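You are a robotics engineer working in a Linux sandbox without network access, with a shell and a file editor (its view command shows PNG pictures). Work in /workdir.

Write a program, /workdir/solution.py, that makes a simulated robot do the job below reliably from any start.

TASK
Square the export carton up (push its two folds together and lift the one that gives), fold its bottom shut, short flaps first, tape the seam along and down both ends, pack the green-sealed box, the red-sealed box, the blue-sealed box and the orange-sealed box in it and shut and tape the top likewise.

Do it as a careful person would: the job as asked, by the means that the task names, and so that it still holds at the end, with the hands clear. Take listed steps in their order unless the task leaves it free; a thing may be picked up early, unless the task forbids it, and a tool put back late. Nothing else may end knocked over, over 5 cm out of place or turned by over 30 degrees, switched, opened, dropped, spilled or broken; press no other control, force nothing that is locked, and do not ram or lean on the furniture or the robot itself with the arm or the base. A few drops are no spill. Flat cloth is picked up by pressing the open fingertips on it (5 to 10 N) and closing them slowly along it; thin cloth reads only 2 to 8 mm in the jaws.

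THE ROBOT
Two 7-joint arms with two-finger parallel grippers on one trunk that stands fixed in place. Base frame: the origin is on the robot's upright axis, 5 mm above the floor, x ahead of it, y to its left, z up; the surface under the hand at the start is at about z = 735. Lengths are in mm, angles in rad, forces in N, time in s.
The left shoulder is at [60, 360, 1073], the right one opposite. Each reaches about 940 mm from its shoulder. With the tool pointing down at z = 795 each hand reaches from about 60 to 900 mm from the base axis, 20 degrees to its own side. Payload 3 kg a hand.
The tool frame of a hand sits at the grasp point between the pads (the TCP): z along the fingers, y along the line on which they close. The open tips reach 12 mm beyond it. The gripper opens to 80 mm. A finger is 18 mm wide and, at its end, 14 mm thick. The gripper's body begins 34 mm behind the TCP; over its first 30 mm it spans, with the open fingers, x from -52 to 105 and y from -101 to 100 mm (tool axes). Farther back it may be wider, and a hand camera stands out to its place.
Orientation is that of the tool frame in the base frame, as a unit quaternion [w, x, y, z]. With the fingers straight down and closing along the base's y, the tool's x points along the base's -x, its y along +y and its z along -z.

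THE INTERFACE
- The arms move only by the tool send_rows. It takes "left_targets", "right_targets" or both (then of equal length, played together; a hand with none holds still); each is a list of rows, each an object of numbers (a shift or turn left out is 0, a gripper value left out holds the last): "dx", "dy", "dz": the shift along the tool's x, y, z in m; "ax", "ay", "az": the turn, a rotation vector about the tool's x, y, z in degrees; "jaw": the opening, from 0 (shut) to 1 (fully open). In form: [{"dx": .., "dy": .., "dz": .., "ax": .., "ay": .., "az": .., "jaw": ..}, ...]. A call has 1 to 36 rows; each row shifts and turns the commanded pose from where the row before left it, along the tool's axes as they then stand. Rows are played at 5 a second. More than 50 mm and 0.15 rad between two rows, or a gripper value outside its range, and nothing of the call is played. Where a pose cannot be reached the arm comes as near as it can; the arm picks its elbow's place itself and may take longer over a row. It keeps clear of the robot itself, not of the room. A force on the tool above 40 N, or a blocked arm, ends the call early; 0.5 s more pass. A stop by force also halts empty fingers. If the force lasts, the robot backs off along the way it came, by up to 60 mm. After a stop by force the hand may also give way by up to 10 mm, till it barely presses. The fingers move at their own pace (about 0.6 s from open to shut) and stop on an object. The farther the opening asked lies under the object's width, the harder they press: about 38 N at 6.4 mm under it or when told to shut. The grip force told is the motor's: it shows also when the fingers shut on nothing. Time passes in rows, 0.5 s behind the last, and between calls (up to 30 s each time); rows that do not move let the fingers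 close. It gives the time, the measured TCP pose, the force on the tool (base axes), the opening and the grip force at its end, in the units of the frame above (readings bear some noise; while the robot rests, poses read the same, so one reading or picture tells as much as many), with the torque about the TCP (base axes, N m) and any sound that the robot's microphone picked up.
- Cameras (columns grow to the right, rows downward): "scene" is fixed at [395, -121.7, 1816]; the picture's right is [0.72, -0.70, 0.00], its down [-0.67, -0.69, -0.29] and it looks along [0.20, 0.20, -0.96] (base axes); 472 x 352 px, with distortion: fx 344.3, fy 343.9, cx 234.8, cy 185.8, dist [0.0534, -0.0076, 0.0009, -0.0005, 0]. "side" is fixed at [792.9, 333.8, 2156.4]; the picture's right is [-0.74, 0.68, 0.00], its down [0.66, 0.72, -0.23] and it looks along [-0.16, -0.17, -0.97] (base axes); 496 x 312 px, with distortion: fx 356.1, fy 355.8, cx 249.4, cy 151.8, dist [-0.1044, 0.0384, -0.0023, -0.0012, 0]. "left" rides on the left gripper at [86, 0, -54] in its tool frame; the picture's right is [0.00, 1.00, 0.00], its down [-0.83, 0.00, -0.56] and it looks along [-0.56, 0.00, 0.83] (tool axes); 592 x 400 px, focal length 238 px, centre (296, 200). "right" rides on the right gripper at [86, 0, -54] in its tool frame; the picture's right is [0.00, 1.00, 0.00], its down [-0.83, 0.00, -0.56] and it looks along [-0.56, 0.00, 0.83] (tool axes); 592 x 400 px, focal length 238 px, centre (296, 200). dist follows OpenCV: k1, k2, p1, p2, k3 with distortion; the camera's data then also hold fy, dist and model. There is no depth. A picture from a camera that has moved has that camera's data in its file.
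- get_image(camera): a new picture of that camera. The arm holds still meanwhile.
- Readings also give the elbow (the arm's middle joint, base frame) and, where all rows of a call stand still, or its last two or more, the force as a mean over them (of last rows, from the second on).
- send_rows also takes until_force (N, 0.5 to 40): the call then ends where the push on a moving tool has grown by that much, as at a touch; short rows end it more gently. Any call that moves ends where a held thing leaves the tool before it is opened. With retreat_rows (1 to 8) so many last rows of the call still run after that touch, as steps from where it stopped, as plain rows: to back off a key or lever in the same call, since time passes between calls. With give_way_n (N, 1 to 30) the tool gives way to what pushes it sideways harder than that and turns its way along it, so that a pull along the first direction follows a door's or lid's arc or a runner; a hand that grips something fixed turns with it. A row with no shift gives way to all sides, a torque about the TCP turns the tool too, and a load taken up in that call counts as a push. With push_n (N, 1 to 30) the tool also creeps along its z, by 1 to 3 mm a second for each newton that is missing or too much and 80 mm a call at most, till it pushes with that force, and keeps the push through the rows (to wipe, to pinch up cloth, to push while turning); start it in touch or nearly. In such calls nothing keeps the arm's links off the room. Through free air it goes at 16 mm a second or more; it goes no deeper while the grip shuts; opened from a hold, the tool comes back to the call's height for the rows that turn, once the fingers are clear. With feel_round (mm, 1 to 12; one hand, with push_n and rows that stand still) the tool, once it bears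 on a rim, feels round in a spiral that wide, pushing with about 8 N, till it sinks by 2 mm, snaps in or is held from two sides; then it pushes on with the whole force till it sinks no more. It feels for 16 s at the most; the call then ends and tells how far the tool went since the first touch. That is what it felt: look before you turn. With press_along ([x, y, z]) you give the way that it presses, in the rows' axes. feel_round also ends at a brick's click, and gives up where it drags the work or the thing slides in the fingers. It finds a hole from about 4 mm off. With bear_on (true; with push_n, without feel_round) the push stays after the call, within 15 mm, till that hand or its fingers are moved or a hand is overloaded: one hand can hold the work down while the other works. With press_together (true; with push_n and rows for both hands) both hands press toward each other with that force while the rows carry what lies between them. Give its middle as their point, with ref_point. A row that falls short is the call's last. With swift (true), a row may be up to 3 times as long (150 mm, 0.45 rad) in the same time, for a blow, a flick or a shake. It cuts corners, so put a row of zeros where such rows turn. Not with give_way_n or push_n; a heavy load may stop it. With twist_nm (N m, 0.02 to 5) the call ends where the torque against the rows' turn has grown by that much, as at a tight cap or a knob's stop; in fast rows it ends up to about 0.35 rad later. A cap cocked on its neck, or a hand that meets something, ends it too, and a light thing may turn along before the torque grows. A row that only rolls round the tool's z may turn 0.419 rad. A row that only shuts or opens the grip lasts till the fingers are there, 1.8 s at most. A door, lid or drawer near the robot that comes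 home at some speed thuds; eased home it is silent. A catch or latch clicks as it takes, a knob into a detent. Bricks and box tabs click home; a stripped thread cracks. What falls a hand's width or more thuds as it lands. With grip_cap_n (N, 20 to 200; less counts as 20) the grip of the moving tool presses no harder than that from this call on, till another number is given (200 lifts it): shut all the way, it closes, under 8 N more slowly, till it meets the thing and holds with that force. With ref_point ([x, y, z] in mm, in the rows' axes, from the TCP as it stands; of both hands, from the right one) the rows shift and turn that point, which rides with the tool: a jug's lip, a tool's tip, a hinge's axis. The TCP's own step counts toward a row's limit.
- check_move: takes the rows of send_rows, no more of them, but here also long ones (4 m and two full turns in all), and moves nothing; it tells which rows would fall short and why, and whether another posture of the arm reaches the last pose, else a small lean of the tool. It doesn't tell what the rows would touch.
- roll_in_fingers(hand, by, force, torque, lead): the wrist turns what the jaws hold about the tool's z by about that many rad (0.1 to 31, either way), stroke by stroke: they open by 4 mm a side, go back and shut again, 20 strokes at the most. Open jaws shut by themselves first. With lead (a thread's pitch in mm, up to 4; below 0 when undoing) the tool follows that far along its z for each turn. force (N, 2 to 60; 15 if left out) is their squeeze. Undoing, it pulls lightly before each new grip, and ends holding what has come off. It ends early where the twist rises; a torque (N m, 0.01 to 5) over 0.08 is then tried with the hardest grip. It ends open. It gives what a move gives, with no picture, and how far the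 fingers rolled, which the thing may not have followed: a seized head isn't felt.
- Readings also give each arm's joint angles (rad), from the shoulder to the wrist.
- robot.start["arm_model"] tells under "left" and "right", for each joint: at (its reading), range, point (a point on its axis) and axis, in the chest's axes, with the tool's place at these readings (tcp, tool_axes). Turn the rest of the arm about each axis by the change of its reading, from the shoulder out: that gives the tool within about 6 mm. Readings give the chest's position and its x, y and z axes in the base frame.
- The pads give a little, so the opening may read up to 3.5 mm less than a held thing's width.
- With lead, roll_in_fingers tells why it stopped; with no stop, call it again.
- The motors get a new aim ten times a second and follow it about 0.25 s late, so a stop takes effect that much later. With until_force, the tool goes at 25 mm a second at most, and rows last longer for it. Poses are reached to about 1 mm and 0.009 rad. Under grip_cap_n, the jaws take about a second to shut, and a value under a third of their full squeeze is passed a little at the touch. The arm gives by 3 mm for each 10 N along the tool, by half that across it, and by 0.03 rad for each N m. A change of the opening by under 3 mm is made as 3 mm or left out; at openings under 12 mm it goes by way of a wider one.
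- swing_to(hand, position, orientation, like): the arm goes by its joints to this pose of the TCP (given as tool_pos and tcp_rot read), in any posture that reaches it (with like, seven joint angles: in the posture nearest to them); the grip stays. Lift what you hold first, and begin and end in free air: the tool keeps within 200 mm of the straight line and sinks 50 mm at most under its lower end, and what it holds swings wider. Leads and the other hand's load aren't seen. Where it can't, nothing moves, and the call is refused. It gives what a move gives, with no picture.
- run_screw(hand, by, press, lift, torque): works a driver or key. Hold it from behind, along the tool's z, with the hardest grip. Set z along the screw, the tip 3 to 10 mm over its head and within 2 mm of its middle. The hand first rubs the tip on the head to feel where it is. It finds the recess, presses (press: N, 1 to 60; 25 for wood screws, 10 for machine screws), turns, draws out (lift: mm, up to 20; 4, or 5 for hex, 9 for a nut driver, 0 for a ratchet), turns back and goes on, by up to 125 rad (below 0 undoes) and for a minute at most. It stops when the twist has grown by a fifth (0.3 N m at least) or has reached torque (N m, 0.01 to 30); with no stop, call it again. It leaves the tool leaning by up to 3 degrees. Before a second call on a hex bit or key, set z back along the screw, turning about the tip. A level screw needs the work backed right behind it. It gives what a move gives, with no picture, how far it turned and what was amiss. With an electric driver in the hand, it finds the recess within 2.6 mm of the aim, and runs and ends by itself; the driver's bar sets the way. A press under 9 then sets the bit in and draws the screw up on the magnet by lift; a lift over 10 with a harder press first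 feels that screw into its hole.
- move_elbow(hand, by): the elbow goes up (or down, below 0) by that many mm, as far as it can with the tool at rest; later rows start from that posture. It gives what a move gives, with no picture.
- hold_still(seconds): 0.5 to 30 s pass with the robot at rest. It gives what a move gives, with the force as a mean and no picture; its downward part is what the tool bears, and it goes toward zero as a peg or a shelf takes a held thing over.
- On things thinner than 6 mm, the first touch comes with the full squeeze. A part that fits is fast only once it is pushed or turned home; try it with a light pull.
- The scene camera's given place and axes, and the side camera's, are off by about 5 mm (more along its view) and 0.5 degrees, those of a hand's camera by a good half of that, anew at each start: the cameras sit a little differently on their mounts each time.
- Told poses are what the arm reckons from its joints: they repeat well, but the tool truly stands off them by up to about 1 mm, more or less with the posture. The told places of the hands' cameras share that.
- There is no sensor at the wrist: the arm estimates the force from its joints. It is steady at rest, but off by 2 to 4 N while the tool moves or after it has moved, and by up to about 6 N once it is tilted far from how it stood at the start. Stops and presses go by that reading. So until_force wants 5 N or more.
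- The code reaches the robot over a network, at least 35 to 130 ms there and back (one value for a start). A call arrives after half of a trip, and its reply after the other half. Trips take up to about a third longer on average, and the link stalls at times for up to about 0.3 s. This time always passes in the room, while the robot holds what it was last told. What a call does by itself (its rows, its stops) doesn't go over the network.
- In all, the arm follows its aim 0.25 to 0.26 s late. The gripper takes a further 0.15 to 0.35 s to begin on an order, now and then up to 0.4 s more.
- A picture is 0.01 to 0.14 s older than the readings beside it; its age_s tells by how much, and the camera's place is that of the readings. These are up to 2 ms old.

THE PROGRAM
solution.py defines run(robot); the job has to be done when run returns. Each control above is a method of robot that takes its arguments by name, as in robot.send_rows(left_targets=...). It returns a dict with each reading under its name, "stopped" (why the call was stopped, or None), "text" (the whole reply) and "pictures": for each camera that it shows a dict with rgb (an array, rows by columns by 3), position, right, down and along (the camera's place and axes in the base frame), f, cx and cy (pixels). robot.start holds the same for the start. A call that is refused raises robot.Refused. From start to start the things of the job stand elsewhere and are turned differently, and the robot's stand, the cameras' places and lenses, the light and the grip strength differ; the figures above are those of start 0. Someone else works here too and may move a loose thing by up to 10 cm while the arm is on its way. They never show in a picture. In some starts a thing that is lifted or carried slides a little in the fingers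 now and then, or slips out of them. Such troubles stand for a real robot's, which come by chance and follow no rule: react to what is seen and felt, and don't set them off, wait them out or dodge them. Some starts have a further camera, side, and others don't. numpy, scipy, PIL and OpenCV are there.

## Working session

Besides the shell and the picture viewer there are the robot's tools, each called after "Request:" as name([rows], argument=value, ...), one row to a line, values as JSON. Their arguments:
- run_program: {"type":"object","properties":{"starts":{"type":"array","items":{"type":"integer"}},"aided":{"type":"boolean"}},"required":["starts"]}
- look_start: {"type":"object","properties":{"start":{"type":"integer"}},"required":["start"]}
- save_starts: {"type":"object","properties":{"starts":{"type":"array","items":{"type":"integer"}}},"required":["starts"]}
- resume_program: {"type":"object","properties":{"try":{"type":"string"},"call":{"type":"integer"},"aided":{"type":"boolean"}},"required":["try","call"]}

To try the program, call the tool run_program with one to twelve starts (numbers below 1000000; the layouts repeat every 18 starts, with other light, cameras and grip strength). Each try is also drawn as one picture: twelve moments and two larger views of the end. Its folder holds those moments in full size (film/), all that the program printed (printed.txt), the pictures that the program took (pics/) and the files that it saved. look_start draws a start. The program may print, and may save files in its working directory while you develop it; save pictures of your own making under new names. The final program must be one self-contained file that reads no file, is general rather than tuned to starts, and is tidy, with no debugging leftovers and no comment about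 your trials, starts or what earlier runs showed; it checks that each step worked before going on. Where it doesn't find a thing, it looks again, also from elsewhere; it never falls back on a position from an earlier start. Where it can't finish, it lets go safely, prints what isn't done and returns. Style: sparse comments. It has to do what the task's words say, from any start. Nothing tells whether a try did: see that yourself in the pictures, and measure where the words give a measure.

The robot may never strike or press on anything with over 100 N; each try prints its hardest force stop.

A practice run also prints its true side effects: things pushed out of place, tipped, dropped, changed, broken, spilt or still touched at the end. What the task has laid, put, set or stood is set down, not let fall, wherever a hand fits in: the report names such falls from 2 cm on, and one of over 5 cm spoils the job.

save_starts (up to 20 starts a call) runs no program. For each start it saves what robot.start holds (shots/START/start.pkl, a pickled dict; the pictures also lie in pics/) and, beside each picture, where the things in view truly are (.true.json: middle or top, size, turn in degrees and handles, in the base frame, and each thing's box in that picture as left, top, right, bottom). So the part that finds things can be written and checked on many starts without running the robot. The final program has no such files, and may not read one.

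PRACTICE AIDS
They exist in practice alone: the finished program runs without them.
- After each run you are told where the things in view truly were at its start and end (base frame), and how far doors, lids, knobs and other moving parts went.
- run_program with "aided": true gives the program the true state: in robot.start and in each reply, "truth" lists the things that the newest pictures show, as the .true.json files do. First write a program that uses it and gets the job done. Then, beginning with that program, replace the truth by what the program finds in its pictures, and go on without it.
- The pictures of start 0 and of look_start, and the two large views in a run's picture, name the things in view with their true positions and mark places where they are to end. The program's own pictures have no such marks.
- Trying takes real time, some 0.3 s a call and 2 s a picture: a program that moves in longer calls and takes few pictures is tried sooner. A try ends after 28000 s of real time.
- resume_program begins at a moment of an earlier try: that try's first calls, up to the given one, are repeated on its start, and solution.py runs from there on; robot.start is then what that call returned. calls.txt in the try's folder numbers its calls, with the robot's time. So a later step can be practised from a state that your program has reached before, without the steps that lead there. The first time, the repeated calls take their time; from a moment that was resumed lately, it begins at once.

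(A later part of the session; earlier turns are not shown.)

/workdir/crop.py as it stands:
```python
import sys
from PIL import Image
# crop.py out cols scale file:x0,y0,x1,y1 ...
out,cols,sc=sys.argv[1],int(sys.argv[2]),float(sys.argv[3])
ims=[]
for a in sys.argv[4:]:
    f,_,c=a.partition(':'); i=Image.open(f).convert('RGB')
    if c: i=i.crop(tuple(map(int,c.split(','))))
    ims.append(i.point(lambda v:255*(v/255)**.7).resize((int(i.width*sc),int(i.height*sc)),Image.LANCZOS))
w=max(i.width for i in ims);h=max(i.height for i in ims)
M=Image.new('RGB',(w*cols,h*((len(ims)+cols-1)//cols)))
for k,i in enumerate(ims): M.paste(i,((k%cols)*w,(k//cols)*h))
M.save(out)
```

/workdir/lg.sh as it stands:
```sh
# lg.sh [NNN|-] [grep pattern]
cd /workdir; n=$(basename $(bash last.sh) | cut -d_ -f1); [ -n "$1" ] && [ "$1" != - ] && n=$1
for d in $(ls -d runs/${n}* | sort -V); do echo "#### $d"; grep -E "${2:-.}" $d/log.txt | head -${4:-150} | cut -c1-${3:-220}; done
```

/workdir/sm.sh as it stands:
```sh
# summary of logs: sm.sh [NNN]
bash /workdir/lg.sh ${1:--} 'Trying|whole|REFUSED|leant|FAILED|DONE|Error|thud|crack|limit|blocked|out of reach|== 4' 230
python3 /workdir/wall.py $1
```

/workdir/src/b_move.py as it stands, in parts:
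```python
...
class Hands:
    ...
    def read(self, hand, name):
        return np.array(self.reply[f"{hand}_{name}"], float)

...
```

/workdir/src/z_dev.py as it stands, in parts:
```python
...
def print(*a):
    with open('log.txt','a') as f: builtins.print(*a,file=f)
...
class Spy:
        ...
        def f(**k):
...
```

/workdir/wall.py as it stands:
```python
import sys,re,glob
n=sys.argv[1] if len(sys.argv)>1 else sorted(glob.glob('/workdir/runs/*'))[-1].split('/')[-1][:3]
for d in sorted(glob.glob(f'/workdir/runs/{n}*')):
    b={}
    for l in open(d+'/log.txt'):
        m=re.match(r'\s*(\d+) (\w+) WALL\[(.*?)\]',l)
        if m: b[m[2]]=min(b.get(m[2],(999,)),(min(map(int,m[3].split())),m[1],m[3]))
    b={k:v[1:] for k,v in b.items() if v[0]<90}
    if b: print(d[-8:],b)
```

Request:
run_program(starts=[65,118,119,120,121,122,123,124], aided=true)

```text
start 65: the program ran to its end; ended at 1372 s after 669 calls; force stops 0; side effects: none; picture: runs/132_start65/film.png
truly, at the start (base frame, mm): green-sealed box middle [574.0, -50.0, 806.0], turned -149.0 degrees; export carton inside top [523.0, 294.0, 817.0], turned -87.0 degrees; red-sealed box middle [602.0, -100.0, 806.0], turned -149.0 degrees; blue-sealed box middle [634.0, -149.0, 806.0], turned -149.0 degrees; orange-sealed box middle [662.0, -200.0, 806.0], turned -149.0 degrees; ribbed foam stand middle [619.0, -124.0, 756.0], turned -149.0 degrees; export carton left wall middle [591.0, 327.0, 747.0], turned to 2.0 degrees (shut 90.0, open 0.0); export carton left bottom flap middle [481.0, 322.0, 747.0], turned to 0.0 degrees (shut 90.0, open 0.0); export carton front bottom flap middle [479.0, 291.0, 741.0], turned to 0.0 degrees (shut 90.0, open 0.0); export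 carton left top flap middle [701.0, 332.0, 747.0], turned to 0.0 degrees (shut 90.0, open 0.0); export carton front top flap middle [706.0, 302.0, 741.0], turned to 0.0 degrees (shut 90.0, open 0.0); export carton back wall middle [600.0, 147.0, 750.0], turned to 178.0 degrees (shut 90.0, open 0.0); export carton back bottom flap middle [486.0, 142.0, 750.0], turned to 0.0 degrees (shut 90.0, open 0.0); export carton right wall middle [601.0, 117.0, 743.0], turned to 2.0 degrees (shut 90.0, open 0.0); export carton right bottom flap middle [491.0, 112.0, 743.0], turned to -0.0 degrees (shut 90.0, open 0.0); export carton back top flap middle [714.0, 153.0, 750.0], turned to 0.0 degrees (shut 90.0, open 0.0)
truly, at the end (base frame, mm): export carton middle [476.0, 101.0, 816.0], turned 167.0 degrees; green-sealed box middle [511.0, 233.0, 809.0], turned -14.0 degrees; export carton inside top [493.0, 176.0, 747.0], turned 167.0 degrees; red-sealed box middle [506.0, 208.0, 809.0], turned -14.0 degrees; blue-sealed box middle [498.0, 184.0, 809.0], turned -14.0 degrees; orange-sealed box middle [489.0, 139.0, 809.0], turned -14.0 degrees; export carton back top flap middle [501.0, 214.0, 892.0], turned to 90.2 degrees (shut 90.0, open 0.0); export carton front top flap middle [484.0, 138.0, 892.0], turned to 90.2 degrees (shut 90.0, open 0.0); export carton right top flap middle [426.0, 191.0, 888.0], turned to 89.9 degrees (shut 90.0, open 0.0); export carton left top flap middle [559.0, 160.0, 888.0], turned to 89.9 degrees (shut 90.0, open 0.0); export carton back wall middle [509.0, 251.0, 816.0], turned to 90.4 degrees (shut 90.0, open 0.0); export carton right wall middle [388.0, 200.0, 816.0], turned to 89.6 degrees (shut 90.0, open 0.0); export carton left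 wall middle [597.0, 152.0, 816.0], turned to 89.6 degrees (shut 90.0, open 0.0); export carton back bottom flap middle [501.0, 214.0, 741.0], turned to 90.0 degrees (shut 90.0, open 0.0); export carton front bottom flap middle [484.0, 138.0, 741.0], turned to 90.0 degrees (shut 90.0, open 0.0); export carton left bottom flap middle [559.0, 160.0, 744.0], turned to 89.7 degrees (shut 90.0, open 0.0)
truly, parts that move: export carton left wall turns from 90 (shut) to 0 (open) degrees: 2 at the start, 2 to 135 on the way, 89.6 at the end; export carton left bottom flap turns from 90 (shut) to 0 (open) degrees: 0 at the start, 0 to 141.3 on the way, 89.7 at the end; export carton front bottom flap turns from 90 (shut) to 0 (open) degrees: 0 at the start, -90.9 to 90.3 on the way, 90 at the end; export carton left top flap turns from 90 (shut) to 0 (open) degrees: 0 at the start, 0 to 93.1 on the way, 89.9 at the end; export carton front top flap turns from 90 (shut) to 0 (open) degrees: 0 at the start, -90.4 to 90.3 on the way, 90.2 at the end; export carton back wall turns from 90 (shut) to 0 (open) degrees: 178 at the start, 45 to 178 on the way, 90.4 at the end; export carton back bottom flap turns from 90 (shut) to 0 (open) degrees: 0 at the start, -91.6 to 90.3 on the way, 90 at the end; export carton right wall turns from 90 (shut) to 0 (open) degrees: 2 at the start, 2 to 89.9 on the way, 89.6 at the end

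start 118: the program ran to its end; ended at 1205 s after 581 calls; force stops 0; side effects: none; picture: runs/132_start118/film.png
truly, at the start (base frame, mm): green-sealed box middle [592.0, -68.0, 802.0], turned -148.0 degrees; export carton inside top [525.0, 267.0, 814.0], turned -149.0 degrees; red-sealed box middle [621.0, -118.0, 802.0], turned -148.0 degrees; blue-sealed box middle [654.0, -166.0, 802.0], turned -148.0 degrees; orange-sealed box middle [683.0, -216.0, 802.0], turned -148.0 degrees; export carton left wall middle [587.0, 223.0, 743.0], turned to 2.0 degrees (shut 90.0, open 0.0); export carton back wall middle [432.0, 130.0, 746.0], turned to 178.0 degrees (shut 90.0, open 0.0); export carton left bottom flap middle [530.0, 317.0, 743.0], turned to 0.0 degrees (shut 90.0, open 0.0); export carton front bottom flap middle [502.0, 305.0, 737.0], turned to 0.0 degrees (shut 90.0, open 0.0); export carton back bottom flap middle [374.0, 228.0, 746.0], turned to 0.0 degrees (shut 90.0, open 0.0); export carton right wall middle [406.0, 115.0, 740.0], turned to 2.0 degrees (shut 90.0, open 0.0); ribbed foam stand middle [638.0, -142.0, 752.0], turned -148.0 degrees; export carton left top flap middle [643.0, 129.0, 743.0], turned to 0.0 degrees (shut 90.0, open 0.0); export carton front top flap middle [620.0, 110.0, 737.0], turned to 0.0 degrees (shut 90.0, open 0.0); export carton back top flap middle [491.0, 33.0, 746.0], turned to 0.0 degrees (shut 90.0, open 0.0); export carton right top flap middle [463.0, 21.0, 740.0], turned to -0.0 degrees (shut 90.0, open 0.0)
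truly, at the end (base frame, mm): export carton middle [478.0, 84.0, 813.0], turned 167.0 degrees; green-sealed box middle [511.0, 215.0, 806.0], turned -13.0 degrees; export carton inside top [495.0, 159.0, 743.0], turned 167.0 degrees; red-sealed box middle [504.0, 191.0, 806.0], turned -13.0 degrees; blue-sealed box middle [499.0, 166.0, 806.0], turned -13.0 degrees; orange-sealed box middle [490.0, 122.0, 806.0], turned 167.0 degrees; export carton back top flap middle [502.0, 197.0, 888.0], turned to 90.2 degrees (shut 90.0, open 0.0); export carton front top flap middle [486.0, 121.0, 888.0], turned to 90.2 degrees (shut 90.0, open 0.0); export carton right top flap middle [427.0, 174.0, 884.0], turned to 89.9 degrees (shut 90.0, open 0.0); export carton left top flap middle [561.0, 144.0, 884.0], turned to 89.9 degrees (shut 90.0, open 0.0); export carton back wall middle [511.0, 234.0, 813.0], turned to 90.5 degrees (shut 90.0, open 0.0); export carton right wall middle [390.0, 182.0, 813.0], turned to 89.5 degrees (shut 90.0, open 0.0); export carton left wall middle [599.0, 136.0, 813.0], turned to 89.5 degrees (shut 90.0, open 0.0); export carton back bottom flap middle [502.0, 197.0, 737.0], turned to 90.0 degrees (shut 90.0, open 0.0); export carton left bottom flap middle [561.0, 144.0, 741.0], turned to 89.7 degrees (shut 90.0, open 0.0); ribbed foam stand middle [638.0, -142.0, 752.0], turned -148.0 degrees
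truly, parts that move: export carton left wall turns from 90 (shut) to 0 (open) degrees: 2 at the start, 2 to 135 on the way, 89.5 at the end; export carton back wall turns from 90 (shut) to 0 (open) degrees: 178 at the start, 45 to 178 on the way, 90.5 at the end; export carton left bottom flap turns from 90 (shut) to 0 (open) degrees: 0 at the start, 0 to 142.3 on the way, 89.7 at the end; export carton front bottom flap turns from 90 (shut) to 0 (open) degrees: 0 at the start, -91.5 to 90.3 on the way, 90.1 at the end; export carton back bottom flap turns from 90 (shut) to 0 (open) degrees: 0 at the start, -91.5 to 90.3 on the way, 90 at the end; export carton right wall turns from 90 (shut) to 0 (open) degrees: 2 at the start, 2 to 135 on the way, 89.5 at the end; export carton left top flap turns from 90 (shut) to 0 (open) degrees: 0 at the start, 0 to 94.5 on the way, 89.9 at the end; export carton front top flap turns from 90 (shut) to 0 (open) degrees: 0 at the start, -90.4 to 90.3 on the way, 90.2 at the end

start 119: the program ran to its end; ended at 1138 s after 524 calls; force stops 0; side effects: none; picture: runs/132_start119/film.png
truly, at the start (base frame, mm): green-sealed box middle [574.0, -50.0, 802.0], turned -149.0 degrees; export carton inside top [523.0, 294.0, 814.0], turned -87.0 degrees; red-sealed box middle [602.0, -100.0, 802.0], turned -149.0 degrees; blue-sealed box middle [634.0, -149.0, 802.0], turned -149.0 degrees; orange-sealed box middle [662.0, -200.0, 802.0], turned -149.0 degrees; ribbed foam stand middle [619.0, -124.0, 752.0], turned -149.0 degrees; export carton left wall middle [591.0, 327.0, 743.0], turned to 2.0 degrees (shut 90.0, open 0.0); export carton left bottom flap middle [481.0, 322.0, 743.0], turned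 to 0.0 degrees (shut 90.0, open 0.0); export carton left top flap middle [701.0, 332.0, 743.0], turned to 0.0 degrees (shut 90.0, open 0.0); export carton front bottom flap middle [479.0, 291.0, 737.0], turned to 0.0 degrees (shut 90.0, open 0.0); export carton front top flap middle [706.0, 302.0, 737.0], turned to 0.0 degrees (shut 90.0, open 0.0); export carton right bottom flap middle [491.0, 112.0, 740.0], turned to -0.0 degrees (shut 90.0, open 0.0); export carton back wall middle [600.0, 147.0, 746.0], turned to 178.0 degrees (shut 90.0, open 0.0); export carton right wall middle [601.0, 117.0, 740.0], turned to 2.0 degrees (shut 90.0, open 0.0); export carton back bottom flap middle [486.0, 142.0, 746.0], turned to 0.0 degrees (shut 90.0, open 0.0); red tape gun middle [565.0, 633.0, 764.0], turned 18.0 degrees
truly, at the end (base frame, mm): export carton middle [472.0, 102.0, 813.0], turned 164.0 degrees; export carton inside top [493.0, 176.0, 743.0], turned 164.0 degrees; red-sealed box middle [506.0, 207.0, 806.0], turned -17.0 degrees; export carton front top flap middle [483.0, 139.0, 888.0], turned to 90.2 degrees (shut 90.0, open 0.0); export carton back top flap middle [504.0, 213.0, 888.0], turned to 90.2 degrees (shut 90.0, open 0.0); export carton left top flap middle [559.0, 157.0, 884.0], turned to 89.9 degrees (shut 90.0, open 0.0); export carton right top flap middle [427.0, 195.0, 884.0], turned to 89.9 degrees (shut 90.0, open 0.0); export carton back wall middle [515.0, 250.0, 813.0], turned to 90.2 degrees (shut 90.0, open 0.0); export carton left wall middle [596.0, 146.0, 813.0], turned to 89.8 degrees (shut 90.0, open 0.0); export carton right wall middle [391.0, 206.0, 813.0], turned to 89.8 degrees (shut 90.0, open 0.0); export carton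 front bottom flap middle [483.0, 139.0, 737.0], turned to 90.0 degrees (shut 90.0, open 0.0); export carton back bottom flap middle [504.0, 213.0, 737.0], turned to 90.0 degrees (shut 90.0, open 0.0); export carton left bottom flap middle [559.0, 157.0, 741.0], turned to 89.7 degrees (shut 90.0, open 0.0); ribbed foam stand middle [619.0, -124.0, 752.0], turned -149.0 degrees; red tape gun middle [570.0, 634.0, 764.0], turned 18.0 degrees
truly, parts that move: export carton left wall turns from 90 (shut) to 0 (open) degrees: 2 at the start, 2 to 135 on the way, 89.8 at the end; export carton left bottom flap turns from 90 (shut) to 0 (open) degrees: 0 at the start, 0 to 139.2 on the way, 89.7 at the end; export carton left top flap turns from 90 (shut) to 0 (open) degrees: 0 at the start, 0 to 94 on the way, 89.9 at the end; export carton front bottom flap turns from 90 (shut) to 0 (open) degrees: 0 at the start, -91.6 to 90.3 on the way, 90 at the end; export carton front top flap turns from 90 (shut) to 0 (open) degrees: 0 at the start, -91.6 to 90.3 on the way, 90.2 at the end; export carton right bottom flap turns from 90 (shut) to 0 (open) degrees: -0 at the start, -0.1 to 141.4 on the way, 89.8 at the end; export carton back wall turns from 90 (shut) to 0 (open) degrees: 178 at the start, 45 to 178 on the way, 90.2 at the end; export carton right wall turns from 90 (shut) to 0 (open) degrees: 2 at the start, 2 to 89.9 on the way, 89.8 at the end

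start 120: the program ran to its end; ended at 1079 s after 515 calls; force stops 0; side effects: none; picture: runs/132_start120/film.png
truly, at the start (base frame, mm): green-sealed box middle [789.0, -220.0, 803.0], turned 12.0 degrees; export carton inside top [542.0, 374.0, 814.0], turned -164.0 degrees; red-sealed box middle [779.0, -163.0, 803.0], turned 12.0 degrees; blue-sealed box middle [765.0, -107.0, 803.0], turned 12.0 degrees; orange-sealed box middle [755.0, -49.0, 803.0], turned 12.0 degrees; export carton left wall middle [590.0, 316.0, 744.0], turned to 2.0 degrees (shut 90.0, open 0.0); export carton left top flap middle [620.0, 210.0, 744.0], turned to 0.0 degrees (shut 90.0, open 0.0); export carton front top flap middle [592.0, 198.0, 737.0], turned to 0.0 degrees (shut 90.0, open 0.0); export carton back wall middle [417.0, 267.0, 747.0], turned to 178.0 degrees (shut 90.0, open 0.0); export carton left bottom flap middle [560.0, 422.0, 744.0], turned to 0.0 degrees (shut 90.0, open 0.0); export carton back top flap middle [448.0, 157.0, 747.0], turned to 0.0 degrees (shut 90.0, open 0.0); export carton front bottom flap middle [530.0, 417.0, 737.0], turned to 0.0 degrees (shut 90.0, open 0.0); export carton right wall middle [387.0, 258.0, 740.0], turned to 2.0 degrees (shut 90.0, open 0.0); export carton back bottom flap middle [385.0, 376.0, 747.0], turned to 0.0 degrees (shut 90.0, open 0.0); export carton right top flap middle [418.0, 153.0, 740.0], turned to -0.0 degrees (shut 90.0, open 0.0); ribbed foam stand middle [771.0, -135.0, 753.0], turned 12.0 degrees
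truly, at the end (base frame, mm): export carton middle [454.0, 8.0, 813.0], turned 160.0 degrees; green-sealed box middle [502.0, 130.0, 806.0], turned 160.0 degrees; export carton inside top [480.0, 80.0, 743.0], turned 160.0 degrees; red-sealed box middle [491.0, 108.0, 806.0], turned 160.0 degrees; blue-sealed box middle [484.0, 85.0, 806.0], turned 160.0 degrees; orange-sealed box middle [471.0, 43.0, 806.0], turned 160.0 degrees; export carton front top flap middle [467.0, 44.0, 889.0], turned to 90.3 degrees (shut 90.0, open 0.0); export carton back top flap middle [491.0, 117.0, 889.0], turned to 90.2 degrees (shut 90.0, open 0.0); export carton left top flap middle [543.0, 57.0, 885.0], turned to 90.0 degrees (shut 90.0, open 0.0); export carton right top flap middle [414.0, 105.0, 885.0], turned to 90.0 degrees (shut 90.0, open 0.0); export carton back wall middle [504.0, 153.0, 813.0], turned to 91.1 degrees (shut 90.0, open 0.0); export carton left wall middle [579.0, 44.0, 813.0], turned to 88.9 degrees (shut 90.0, open 0.0); export carton right wall middle [378.0, 117.0, 813.0], turned to 88.9 degrees (shut 90.0, open 0.0); export carton front bottom flap middle [467.0, 44.0, 737.0], turned to 90.0 degrees (shut 90.0, open 0.0); export carton back bottom flap middle [491.0, 117.0, 737.0], turned to 90.0 degrees (shut 90.0, open 0.0); export carton left bottom flap middle [543.0, 57.0, 741.0], turned to 89.7 degrees (shut 90.0, open 0.0)
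truly, parts that move: export carton left wall turns from 90 (shut) to 0 (open) degrees: 2 at the start, 2 to 135 on the way, 88.9 at the end; export carton left top flap turns from 90 (shut) to 0 (open) degrees: 0 at the start, 0 to 95.3 on the way, 90 at the end; export carton front top flap turns from 90 (shut) to 0 (open) degrees: 0 at the start, -91.9 to 90.3 on the way, 90.3 at the end; export carton back wall turns from 90 (shut) to 0 (open) degrees: 178 at the start, 45 to 178 on the way, 91.1 at the end; export carton left bottom flap turns from 90 (shut) to 0 (open) degrees: 0 at the start, 0 to 142.1 on the way, 89.7 at the end; export carton back top flap turns from 90 (shut) to 0 (open) degrees: 0 at the start, -92.3 to 90.3 on the way, 90.2 at the end; export carton front bottom flap turns from 90 (shut) to 0 (open) degrees: 0 at the start, -91.3 to 90.3 on the way, 90 at the end; export carton right wall turns from 90 (shut) to 0 (open) degrees: 2 at the start, 2 to 135 on the way, 88.9 at the end

start 121: the program ran to its end; ended at 1114 s after 530 calls; force stops 0; side effects: none; picture: runs/132_start121/film.png
truly, at the start (base frame, mm): green-sealed box middle [616.0, -224.0, 798.0], turned 15.0 degrees; export carton inside top [741.0, 217.0, 810.0], turned 178.0 degrees; red-sealed box middle [603.0, -168.0, 798.0], turned 15.0 degrees; blue-sealed box middle [586.0, -112.0, 798.0], turned 15.0 degrees; orange-sealed box middle [573.0, -56.0, 798.0], turned 15.0 degrees; ribbed foam stand middle [594.0, -140.0, 748.0], turned 15.0 degrees; export carton back wall middle [589.0, 152.0, 742.0], turned to 178.0 degrees (shut 90.0, open 0.0); export carton back bottom flap middle [593.0, 266.0, 742.0], turned to 0.0 degrees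 (shut 90.0, open 0.0); export carton back top flap middle [586.0, 38.0, 742.0], turned to 0.0 degrees (shut 90.0, open 0.0); export carton front bottom flap middle [743.0, 261.0, 733.0], turned to 0.0 degrees (shut 90.0, open 0.0); export carton left wall middle [769.0, 146.0, 740.0], turned to 2.0 degrees (shut 90.0, open 0.0); export carton left bottom flap middle [773.0, 256.0, 740.0], turned to 0.0 degrees (shut 90.0, open 0.0); export carton front top flap middle [736.0, 34.0, 733.0], turned to 0.0 degrees (shut 90.0, open 0.0); export carton left top flap middle [766.0, 37.0, 740.0], turned to 0.0 degrees (shut 90.0, open 0.0)
truly, at the end (base frame, mm): export carton middle [468.0, 114.0, 809.0], turned 163.0 degrees; green-sealed box middle [510.0, 244.0, 802.0], turned 163.0 degrees; red-sealed box middle [502.0, 220.0, 802.0], turned 163.0 degrees; blue-sealed box middle [493.0, 196.0, 802.0], turned 163.0 degrees; orange-sealed box middle [480.0, 151.0, 802.0], turned -16.0 degrees; export carton back top flap middle [499.0, 226.0, 884.0], turned to 90.2 degrees (shut 90.0, open 0.0); export carton front top flap middle [479.0, 151.0, 884.0], turned to 90.2 degrees (shut 90.0, open 0.0); export carton left top flap middle [555.0, 168.0, 881.0], turned to 89.9 degrees (shut 90.0, open 0.0); export carton right top flap middle [423.0, 208.0, 881.0], turned to 89.9 degrees (shut 90.0, open 0.0); export carton back wall middle [510.0, 262.0, 809.0], turned to 90.6 degrees (shut 90.0, open 0.0); export carton left wall middle [591.0, 158.0, 809.0], turned to 89.4 degrees (shut 90.0, open 0.0); export carton right wall middle [387.0, 219.0, 809.0], turned to 89.4 degrees (shut 90.0, open 0.0); export carton back bottom flap middle [499.0, 226.0, 733.0], turned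 to 90.0 degrees (shut 90.0, open 0.0); export carton front bottom flap middle [479.0, 151.0, 733.0], turned to 90.0 degrees (shut 90.0, open 0.0); export carton left bottom flap middle [555.0, 168.0, 737.0], turned to 89.7 degrees (shut 90.0, open 0.0); ribbed foam stand middle [594.0, -140.0, 748.0], turned 15.0 degrees
truly, parts that move: export carton back wall turns from 90 (shut) to 0 (open) degrees: 178 at the start, 45 to 178 on the way, 90.6 at the end; export carton back bottom flap turns from 90 (shut) to 0 (open) degrees: 0 at the start, -92.1 to 90.3 on the way, 90 at the end; export carton back top flap turns from 90 (shut) to 0 (open) degrees: 0 at the start, -91.1 to 90.3 on the way, 90.2 at the end; export carton front bottom flap turns from 90 (shut) to 0 (open) degrees: 0 at the start, -91 to 90.3 on the way, 90 at the end; export carton left wall turns from 90 (shut) to 0 (open) degrees: 2 at the start, 2 to 135 on the way, 89.4 at the end; export carton left bottom flap turns from 90 (shut) to 0 (open) degrees: 0 at the start, 0 to 142 on the way, 89.7 at the end; export carton front top flap turns from 90 (shut) to 0 (open) degrees: 0 at the start, -91.1 to 90.3 on the way, 90.2 at the end; export carton left top flap turns from 90 (shut) to 0 (open) degrees: 0 at the start, 0 to 94.5 on the way, 89.9 at the end

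start 122: the program ran to its end; ended at 1045 s after 513 calls; force stops 0; side effects: none; picture: runs/132_start122/film.png
truly, at the start (base frame, mm): green-sealed box middle [693.0, -316.0, 811.0], turned -10.0 degrees; export carton inside top [608.0, 159.0, 822.0], turned -161.0 degrees; red-sealed box middle [705.0, -259.0, 811.0], turned -10.0 degrees; blue-sealed box middle [712.0, -202.0, 811.0], turned -10.0 degrees; orange-sealed box middle [724.0, -145.0, 811.0], turned -10.0 degrees; ribbed foam stand middle [708.0, -230.0, 761.0], turned -10.0 degrees; export carton left bottom flap middle [623.0, 207.0, 752.0], turned to 0.0 degrees (shut 90.0, open 0.0); export carton front bottom flap middle [593.0, 201.0, 746.0], turned to 0.0 degrees (shut 90.0, open 0.0); export carton left wall middle [660.0, 103.0, 752.0], turned to 2.0 degrees (shut 90.0, open 0.0); export carton back bottom flap middle [452.0, 151.0, 755.0], turned to 0.0 degrees (shut 90.0, open 0.0); export carton back wall middle [490.0, 43.0, 755.0], turned to 178.0 degrees (shut 90.0, open 0.0); export carton right bottom flap middle [425.0, 137.0, 748.0], turned to -0.0 degrees (shut 90.0, open 0.0)
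truly, at the end (base frame, mm): export carton middle [419.0, -30.0, 821.0], turned 152.0 degrees; green-sealed box middle [486.0, 86.0, 814.0], turned -28.0 degrees; export carton inside top [454.0, 38.0, 752.0], turned 152.0 degrees; red-sealed box middle [472.0, 65.0, 814.0], turned -28.0 degrees; blue-sealed box middle [460.0, 44.0, 814.0], turned -28.0 degrees; orange-sealed box middle [440.0, 3.0, 814.0], turned -28.0 degrees; export carton front top flap middle [436.0, 3.0, 897.0], turned to 90.3 degrees (shut 90.0, open 0.0); export carton back top flap middle [471.0, 73.0, 897.0], turned to 90.2 degrees (shut 90.0, open 0.0); export carton right top flap middle [393.0, 70.0, 893.0], turned to 89.9 degrees (shut 90.0, open 0.0); export carton left top flap middle [514.0, 6.0, 893.0], turned to 89.9 degrees (shut 90.0, open 0.0); export carton back wall middle [489.0, 107.0, 821.0], turned to 90.7 degrees (shut 90.0, open 0.0); export carton right wall middle [359.0, 88.0, 821.0], turned to 89.3 degrees (shut 90.0, open 0.0); export carton left wall middle [548.0, -11.0, 821.0], turned to 89.3 degrees (shut 90.0, open 0.0); export carton front bottom flap middle [436.0, 3.0, 746.0], turned to 90.0 degrees (shut 90.0, open 0.0); export carton back bottom flap middle [471.0, 73.0, 746.0], turned to 90.0 degrees (shut 90.0, open 0.0); export carton left bottom flap middle [514.0, 6.0, 749.0], turned to 89.7 degrees (shut 90.0, open 0.0)
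truly, parts that move: export carton left bottom flap turns from 90 (shut) to 0 (open) degrees: 0 at the start, 0 to 144 on the way, 89.7 at the end; export carton front bottom flap turns from 90 (shut) to 0 (open) degrees: 0 at the start, -91.3 to 90.3 on the way, 90 at the end; export carton left wall turns from 90 (shut) to 0 (open) degrees: 2 at the start, 2 to 135 on the way, 89.3 at the end; export carton back bottom flap turns from 90 (shut) to 0 (open) degrees: 0 at the start, -91.2 to 90.3 on the way, 90 at the end; export carton back wall turns from 90 (shut) to 0 (open) degrees: 178 at the start, 45 to 178 on the way, 90.7 at the end; export carton right bottom flap turns from 90 (shut) to 0 (open) degrees: -0 at the start, -0 to 139.1 on the way, 89.7 at the end; export carton back top flap turns from 90 (shut) to 0 (open) degrees: 0 at the start, -91.2 to 90.3 on the way, 90.2 at the end; export carton right top flap turns from 90 (shut) to 0 (open) degrees: -0 at the start, -0 to 94.7 on the way, 89.9 at the end

start 123: the program ran to its end; ended at 1101 s after 528 calls; force stops 0; side effects: none; picture: runs/132_start123/film.png
truly, at the start (base frame, mm): green-sealed box middle [566.0, -152.0, 800.0], turned 180.0 degrees; export carton inside top [643.0, 259.0, 812.0], turned -138.0 degrees; red-sealed box middle [563.0, -210.0, 800.0], turned 180.0 degrees; blue-sealed box middle [565.0, -268.0, 800.0], turned 180.0 degrees; orange-sealed box middle [562.0, -326.0, 800.0], turned 180.0 degrees; export carton back bottom flap middle [502.0, 192.0, 744.0], turned to 0.0 degrees (shut 90.0, open 0.0); export carton back wall middle [579.0, 107.0, 744.0], turned to 178.0 degrees (shut 90.0, open 0.0); export carton front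 bottom flap middle [614.0, 292.0, 735.0], turned to 0.0 degrees (shut 90.0, open 0.0); export carton left bottom flap middle [639.0, 310.0, 741.0], turned to 0.0 degrees (shut 90.0, open 0.0); export carton left wall middle [712.0, 228.0, 741.0], turned to 2.0 degrees (shut 90.0, open 0.0); export carton right bottom flap middle [483.0, 169.0, 738.0], turned to -0.0 degrees (shut 90.0, open 0.0); export carton right wall middle [556.0, 87.0, 738.0], turned to 2.0 degrees (shut 90.0, open 0.0); ribbed foam stand middle [565.0, -239.0, 750.0], turned 180.0 degrees; export carton back top flap middle [655.0, 23.0, 744.0], turned to 0.0 degrees (shut 90.0, open 0.0); export carton left top flap middle [786.0, 146.0, 741.0], turned to 0.0 degrees (shut 90.0, open 0.0); export carton front top flap middle [766.0, 123.0, 735.0], turned to 0.0 degrees (shut 90.0, open 0.0)
truly, at the end (base frame, mm): export carton middle [491.0, 62.0, 811.0], turned 166.0 degrees; green-sealed box middle [526.0, 190.0, 804.0], turned -14.0 degrees; export carton inside top [509.0, 137.0, 741.0], turned 166.0 degrees; red-sealed box middle [521.0, 166.0, 804.0], turned -14.0 degrees; blue-sealed box middle [514.0, 143.0, 804.0], turned -14.0 degrees; orange-sealed box middle [501.0, 100.0, 804.0], turned -14.0 degrees; export carton back top flap middle [518.0, 174.0, 886.0], turned to 90.2 degrees (shut 90.0, open 0.0); export carton front top flap middle [500.0, 99.0, 886.0], turned to 90.2 degrees (shut 90.0, open 0.0); export carton right top flap middle [442.0, 154.0, 882.0], turned to 89.9 degrees (shut 90.0, open 0.0); export carton left top flap middle [575.0, 120.0, 882.0], turned to 89.9 degrees (shut 90.0, open 0.0); export carton back wall middle [527.0, 211.0, 811.0], turned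 to 90.5 degrees (shut 90.0, open 0.0); export carton right wall middle [405.0, 163.0, 811.0], turned to 89.5 degrees (shut 90.0, open 0.0); export carton left wall middle [612.0, 111.0, 811.0], turned to 89.5 degrees (shut 90.0, open 0.0); export carton back bottom flap middle [518.0, 174.0, 735.0], turned to 90.0 degrees (shut 90.0, open 0.0); export carton front bottom flap middle [500.0, 99.0, 735.0], turned to 90.0 degrees (shut 90.0, open 0.0); export carton left bottom flap middle [575.0, 120.0, 739.0], turned to 89.7 degrees (shut 90.0, open 0.0)
truly, parts that move: export carton back bottom flap turns from 90 (shut) to 0 (open) degrees: 0 at the start, -91.2 to 90.3 on the way, 90 at the end; export carton back wall turns from 90 (shut) to 0 (open) degrees: 178 at the start, 45 to 178 on the way, 90.5 at the end; export carton front bottom flap turns from 90 (shut) to 0 (open) degrees: 0 at the start, -91.3 to 90.3 on the way, 90 at the end; export carton left bottom flap turns from 90 (shut) to 0 (open) degrees: 0 at the start, 0 to 139.9 on the way, 89.7 at the end; export carton left wall turns from 90 (shut) to 0 (open) degrees: 2 at the start, 2 to 135 on the way, 89.5 at the end; export carton right bottom flap turns from 90 (shut) to 0 (open) degrees: -0 at the start, -0 to 141.6 on the way, 89.7 at the end; export carton right wall turns from 90 (shut) to 0 (open) degrees: 2 at the start, 2 to 135 on the way, 89.5 at the end; export carton back top flap turns from 90 (shut) to 0 (open) degrees: 0 at the start, -91.5 to 90.3 on the way, 90.2 at the end

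start 124: the program ran to its end; ended at 1209 s after 614 calls; force stops 0; side effects: none; picture: runs/132_start124/film.png
truly, at the start (base frame, mm): green-sealed box middle [571.0, -214.0, 817.0], turned -71.0 degrees; export carton inside top [631.0, 267.0, 828.0], turned -118.0 degrees; red-sealed box middle [627.0, -197.0, 817.0], turned -71.0 degrees; blue-sealed box middle [681.0, -176.0, 817.0], turned -71.0 degrees; orange-sealed box middle [736.0, -159.0, 817.0], turned -71.0 degrees; export carton left bottom flap middle [610.0, 312.0, 758.0], turned to 0.0 degrees (shut 90.0, open 0.0); export carton left wall middle [706.0, 260.0, 758.0], turned to 2.0 degrees (shut 90.0, open 0.0); export carton front bottom flap middle [592.0, 288.0, 752.0], turned to 0.0 degrees (shut 90.0, open 0.0); export carton back bottom flap middle [521.0, 156.0, 761.0], turned to 0.0 degrees (shut 90.0, open 0.0); export carton back wall middle [621.0, 102.0, 761.0], turned to 178.0 degrees (shut 90.0, open 0.0); red tape gun middle [637.0, 465.0, 779.0], turned -7.0 degrees; export carton left top flap middle [803.0, 208.0, 758.0], turned to 0.0 degrees (shut 90.0, open 0.0); export carton right bottom flap middle [510.0, 127.0, 754.0], turned to -0.0 degrees (shut 90.0, open 0.0); export carton front top flap middle [792.0, 180.0, 752.0], turned to 0.0 degrees (shut 90.0, open 0.0); export carton right wall middle [607.0, 75.0, 754.0], turned to 2.0 degrees (shut 90.0, open 0.0); ribbed foam stand middle [653.0, -186.0, 767.0], turned -71.0 degrees
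truly, at the end (base frame, mm): export carton middle [416.0, -33.0, 827.0], turned 153.0 degrees; green-sealed box middle [481.0, 86.0, 820.0], turned -28.0 degrees; export carton inside top [450.0, 35.0, 758.0], turned 153.0 degrees; red-sealed box middle [468.0, 65.0, 820.0], turned -28.0 degrees; blue-sealed box middle [456.0, 43.0, 820.0], turned -28.0 degrees; orange-sealed box middle [434.0, 3.0, 820.0], turned -28.0 degrees; export carton back top flap middle [464.0, 72.0, 903.0], turned to 90.2 degrees (shut 90.0, open 0.0); export carton front top flap middle [433.0, 1.0, 903.0], turned to 90.2 degrees (shut 90.0, open 0.0); export carton right top flap middle [388.0, 68.0, 899.0], turned to 89.9 degrees (shut 90.0, open 0.0); export carton left top flap middle [509.0, 4.0, 899.0], turned to 89.9 degrees (shut 90.0, open 0.0); export carton back wall middle [482.0, 106.0, 827.0], turned to 91.6 degrees (shut 90.0, open 0.0); export carton right wall middle [354.0, 85.0, 827.0], turned to 88.4 degrees (shut 90.0, open 0.0); export carton left wall middle [544.0, -12.0, 827.0], turned to 88.4 degrees (shut 90.0, open 0.0); export carton back bottom flap middle [464.0, 72.0, 752.0], turned to 90.0 degrees (shut 90.0, open 0.0); export carton front bottom flap middle [433.0, 1.0, 752.0], turned to 90.0 degrees (shut 90.0, open 0.0); export carton left bottom flap middle [509.0, 4.0, 755.0], turned to 89.7 degrees (shut 90.0, open 0.0)
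truly, parts that move: export carton left bottom flap turns from 90 (shut) to 0 (open) degrees: 0 at the start, 0 to 141.5 on the way, 89.7 at the end; export carton left wall turns from 90 (shut) to 0 (open) degrees: 2 at the start, 2 to 135 on the way, 88.4 at the end; export carton front bottom flap turns from 90 (shut) to 0 (open) degrees: 0 at the start, -90.6 to 90.3 on the way, 90 at the end; export carton back bottom flap turns from 90 (shut) to 0 (open) degrees: 0 at the start, -91.1 to 90.3 on the way, 90 at the end; export carton back wall turns from 90 (shut) to 0 (open) degrees: 178 at the start, 45 to 178 on the way, 91.6 at the end; export carton left top flap turns from 90 (shut) to 0 (open) degrees: 0 at the start, 0 to 93.8 on the way, 89.9 at the end; export carton right bottom flap turns from 90 (shut) to 0 (open) degrees: -0 at the start, -0.2 to 140.4 on the way, 89.8 at the end; export carton front top flap turns from 90 (shut) to 0 (open) degrees: 0 at the start, -90.7 to 90.3 on the way, 90.2 at the end
```

```bash
cd /workdir; bash sm.sh | cut -c1-190
```

```text
#### runs/132_start65
== 4 square the carton up call 41 t 54.2 [495. 180. -16.]
  236 hover_over_gun swing l F[1 1 -1] w0.0 c[-1 -2 1] yaw1  in[19 -41 -107]  heard: thud stopped (left hand): the held thing left the tool
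Trying to tape the bottom: stopped (left hand): the held thing left the tool; the commanded pose is now the measured one
Trying to tape the bottom: stopped in row 4 (left hand): the held thing left the tool; the commanded pose is now the measured one
  522 lay_tape swing l F[2 -1 0] w0.0 T0.16 c[0 -1 1] yaw0 86 87  heard: thud stopped (left hand): the held thing left the tool
Trying to tape the top: stopped (left hand): the held thing left the tool; the commanded pose is now the measured one
DONE t 1372.3
#### runs/132_start118
== 4 square the carton up call 41 t 57.1 [495. 160. -12.]
  237 hover_over_gun swing l F[2 3 -5] w0.0 c[1 0 1] yaw0  in[44 -61 -192]  heard: thud stopped (left hand): the held thing left the tool
Trying to tape the bottom: stopped (left hand): the held thing left the tool; the commanded pose is now the measured one
Trying to pack the orange-sealed box: stopped in row 6 (right hand): the held thing left the tool; the commanded pose is now the measured one
DONE t 1205.1
#### runs/132_start119
== 4 square the carton up call 41 t 56.9 [495. 180. -16.]
DONE t 1138.4
#### runs/132_start120
== 4 square the carton up call 41 t 55.6 [480.  80. -24.]
DONE t 1078.5
#### runs/132_start121
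== 4 square the carton up call 40 t 55.4 [495. 200. -20.]
DONE t 1113.8
#### runs/132_start122
== 4 square the carton up call 41 t 56.5 [450.  40. -28.]
DONE t 1044.7
#### runs/132_start123
== 4 square the carton up call 41 t 56.6 [510. 140. -12.]
DONE t 1100.5
#### runs/132_start124
== 4 square the carton up call 41 t 54.7 [450.  40. -28.]
Trying to tape the top: the tape tore
DONE t 1209.2
start120 {'fold_short_flaps': ('393', '36 47 359'), 'stations': ('394', '36 47 359')}
```

```bash
cd /workdir && grep -v "row 1 " runs/132_start124/log.txt | awk '/== 18/,0' | grep -B22 -A12 "tape tore" | cut -c1-150; grep "tint" runs/132_start124/log.txt | tail -4
```

```text
  476 stick l F[-3 0 -1] w22.1 T0.27 c[-1 -1 0] yaw0  in[1 0 -2] gun[42 -4 11] st66  heard: rip
  477 stick l F[-1 1 1] w22.1 T0.50 c[-1 -1 0] yaw0  in[1 -1 -2] gun[60 -4 10] st62  heard: rip
  478 stick l F[0 1 5] w21.8 T0.48 c[-1 -1 0] yaw0  in[2 0 -2] gun[78 -5 10] st59  heard: rip
  479 stick l F[-3 1 2] w21.8 T0.47 c[-1 -1 0] yaw0  in[2 0 -2] gun[94 -4 10] st55  heard: rip
  480 lay_tape l F[-1 1 -3] w22.1 T-0.18 c[-1 -1 0] yaw0  in[1 -1 -2] gun[133 2 -5] st49 
  481 tape_wall l F[0 0 -4] w22.1 T-0.12 c[-1 -1 0] yaw0  in[1 -1 -2] gun[133 13 -11] st41 
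  482 tape_wall l F[0 1 -6] w22.1 T-0.12 c[-1 -1 0] yaw0  in[2 -1 -2] gun[130 13 -11] st41 
  483 tape_wall l F[-1 1 -6] w22.1 T-0.17 c[-1 -1 0] yaw0  in[1 0 -3] gun[130 12 -10] st41 
  484 tape_wall l F[0 1 -5] w22.1 T-0.23 c[-1 -1 0] yaw0  in[2 0 -2] gun[127 12 -11] st41 
  485 tape_wall l F[-1 0 -6] w22.1 T-0.16 c[-1 -1 0] yaw0  in[2 -1 -2] gun[126 13 -11] st41 
  486 tape_wall l F[1 0 -4] w22.1 T-0.15 c[-1 -1 0] yaw0  in[1 0 -2] gun[125 13 -11] st41 
  487 tape_wall l F[2 0 -3] w22.1 T-0.11 c[-1 -1 0] yaw0  in[2 -1 -3] gun[123 12 -11] st41 
  488 tape_wall l F[4 1 -4] w22.1 T-0.38 c[-1 -1 0] yaw0  in[2 0 -2] gun[121 12 -11] st41 
  489 stick l F[4 0 -3] w22.1 T-0.41 c[-1 -1 0] yaw0  in[2 0 -2] gun[121 12 -11] st41 
  490 stick l F[0 0 -5] w22.1 T-0.07 c[-1 -1 0] yaw0  in[2 -2 -2] gun[129 12 -13] st42 
  491 stick l F[-2 1 -5] w22.4 T-0.18 c[-1 -1 0] yaw0  in[3 -2 -2] gun[131 12 -15] st42  heard: rip
  492 tape_wall l F[0 -1 -5] w22.4 T-0.19 c[-1 -1 0] yaw0  in[2 -2 -2] gun[125 12 -14] st42 
  493 stick l F[-2 1 -4] w22.4 T-0.14 c[-1 -1 0] yaw0  in[2 -1 -2] gun[124 12 -34] st42 
  494 stick l F[-1 -2 -6] w22.4 T-0.17 c[-1 -1 0] yaw0  in[2 -1 -2] gun[130 13 -33] st42 
  495 stick l F[-3 0 -3] w22.4 T-0.21 c[-1 -1 0] yaw0  in[2 -1 -2] gun[130 12 -34] st42 
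  496 stick l F[-1 1 -5] w22.4 T-0.21 c[-1 -1 0] yaw0  in[2 -1 -3] gun[130 12 -32] st42 
  497 stick l F[0 1 -6] w22.4 T-0.09 c[-1 -1 0] yaw0  in[3 -1 -3] gun[131 12 -34] st42  heard: rip, snap
Trying to tape the top: the tape tore
  498 draw_gun_off l F[-3 -1 -5] w22.4 
  499 draw_gun_off l F[-1 -1 -4] w22.1 
  500 park_right r F[1 3 0] w79.9 
  501 park_right swing r F[0 1 1] w79.9 
  502 park_right r F[0 1 0] w79.9 
  503 put_gun_back swing l F[0 0 -4] w22.1 
  505 hover_over_gun swing l F[2 -1 -1] w22.1 
  506 put_gun_back l F[-1 -1 2] w22.1 
  507 put_gun_back l F[0 -1 1] w50.2 
  508 put_gun_back l F[1 1 1] w79.9 
* see_gun p93 m0.61 [640.6 462.2  -7.1] err [ 0.5  0.3 -0.1] z28.7 tilt0
  510 put_gun_back swing l F[1 -2 1] w79.9 
# tint [41 59 60 57 55 53]
# tint [49 53 52 55 59 63]
# tint [57 50 46 41 36 17 0 0]
# tint [25 25 25 26 26 4 0 0]
```

```bash
cd /workdir && python3 crop.py v/a.png 2 1 $(ls runs/132_start124/pics/*.png | tail -4)
```

```text
(no output)
```

View /workdir/v/a.png

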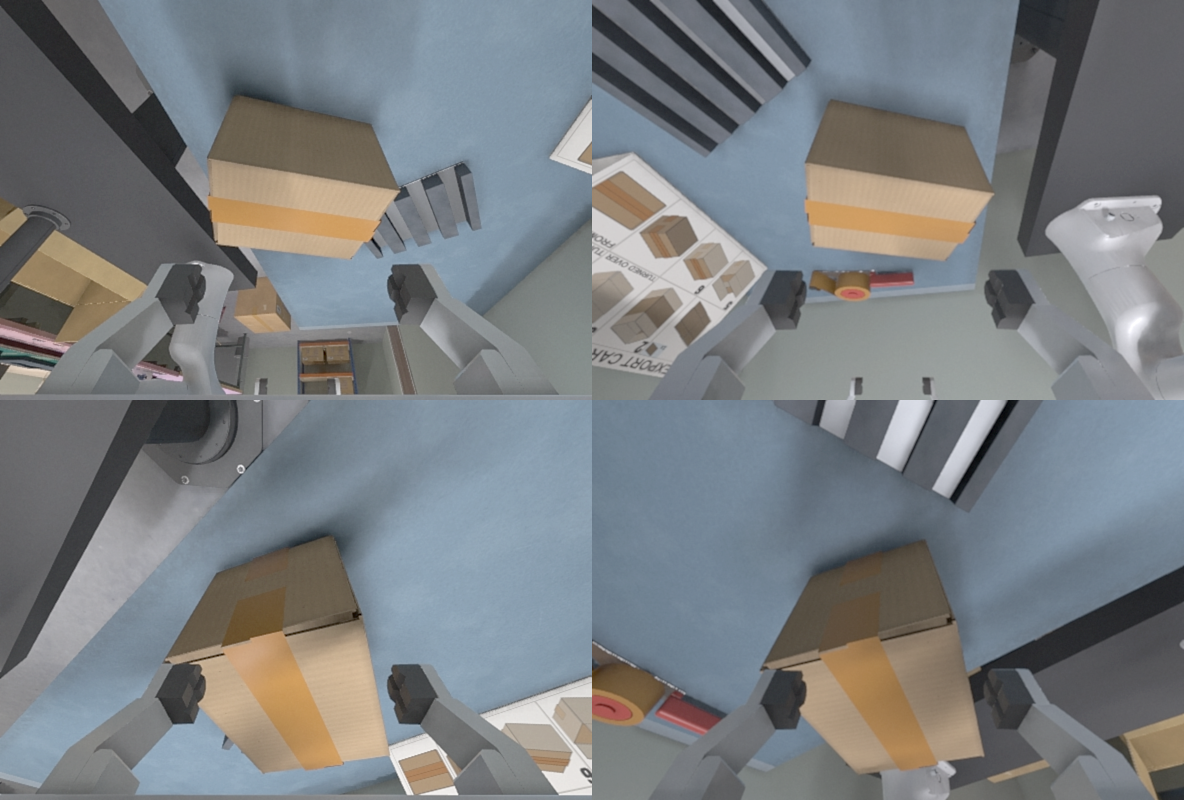

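```bash
cd /workdir && cat > dev/m1.py <<'E'
import glob,re,sys
for d in sorted(glob.glob(f'/workdir/runs/{sys.argv[1]}_*')):
    L=open(d+'/log.txt').read().split('\n'); o='';n=0
    for l in L:
        if l.startswith('== 9') or l.startswith('== 18') or l.startswith('Trying to tape'): o+=' |';n=0
        if ' stick ' in l:
            if 'rip' in l: o+=str(n);n=0
            else: n+=1
    m=[float(x) for l in L if l.startswith('* see_carton') for x in re.findall(r' m(\d\.\d+)',l)]
    F=max((max(abs(int(v)) for v in f.split()),l.split()[1]) for l in L for f in re.findall(r'F\[([^\]]*)\]',l))
    t=[[int(v) for v in re.findall(r'-?\d+',l)] for l in L if l.startswith('# tint')]
    print(d[-8:],o,'minmatch',sorted(m)[:2],F,'ends',[sum(v>6 for v in x) for x in t if len(x)==8],'seam',min(min(x) for x in t if len(x)==6))
E
python3 dev/m1.py 132
```

```text
start118  |111000000000000111 | |111000000000000111 minmatch [0.22, 0.52] (21, 'open_carton') ends [5, 6, 5, 6] seam 47
start119  |111000000000000111 |111000000000000123 minmatch [0.23, 0.33] (23, 'open_carton') ends [6, 6, 6, 6] seam 43
start120  |111000000000000111 |111000000000000111 minmatch [0.19, 0.56] (25, 'lay_tape') ends [5, 6, 5, 6] seam 40
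start121  |111100000000000222 |111000000000000334 minmatch [0.22, 0.35] (18, 'open_carton') ends [6, 6, 6, 6] seam 48
start122  |11100000000000020 |11100000000000010 minmatch [0.2, 0.32] (19, 'open_carton') ends [6, 5, 5, 6] seam 42
start123  |111000000000000111 |111000000000000111 minmatch [0.2, 0.34] (21, 'lay_tape') ends [6, 6, 6, 6] seam 51
start124  |2100000000000021 |11110000000000024 |111000000000000212 minmatch [0.2, 0.31] (22, 'open_carton') ends [6, 5, 6, 5] seam 41
_start65  |111000000000000111 | | | |11100000000000010 minmatch [0.63, 0.71] (24, 'open_carton') ends [6, 5, 6, 5] seam 44
```

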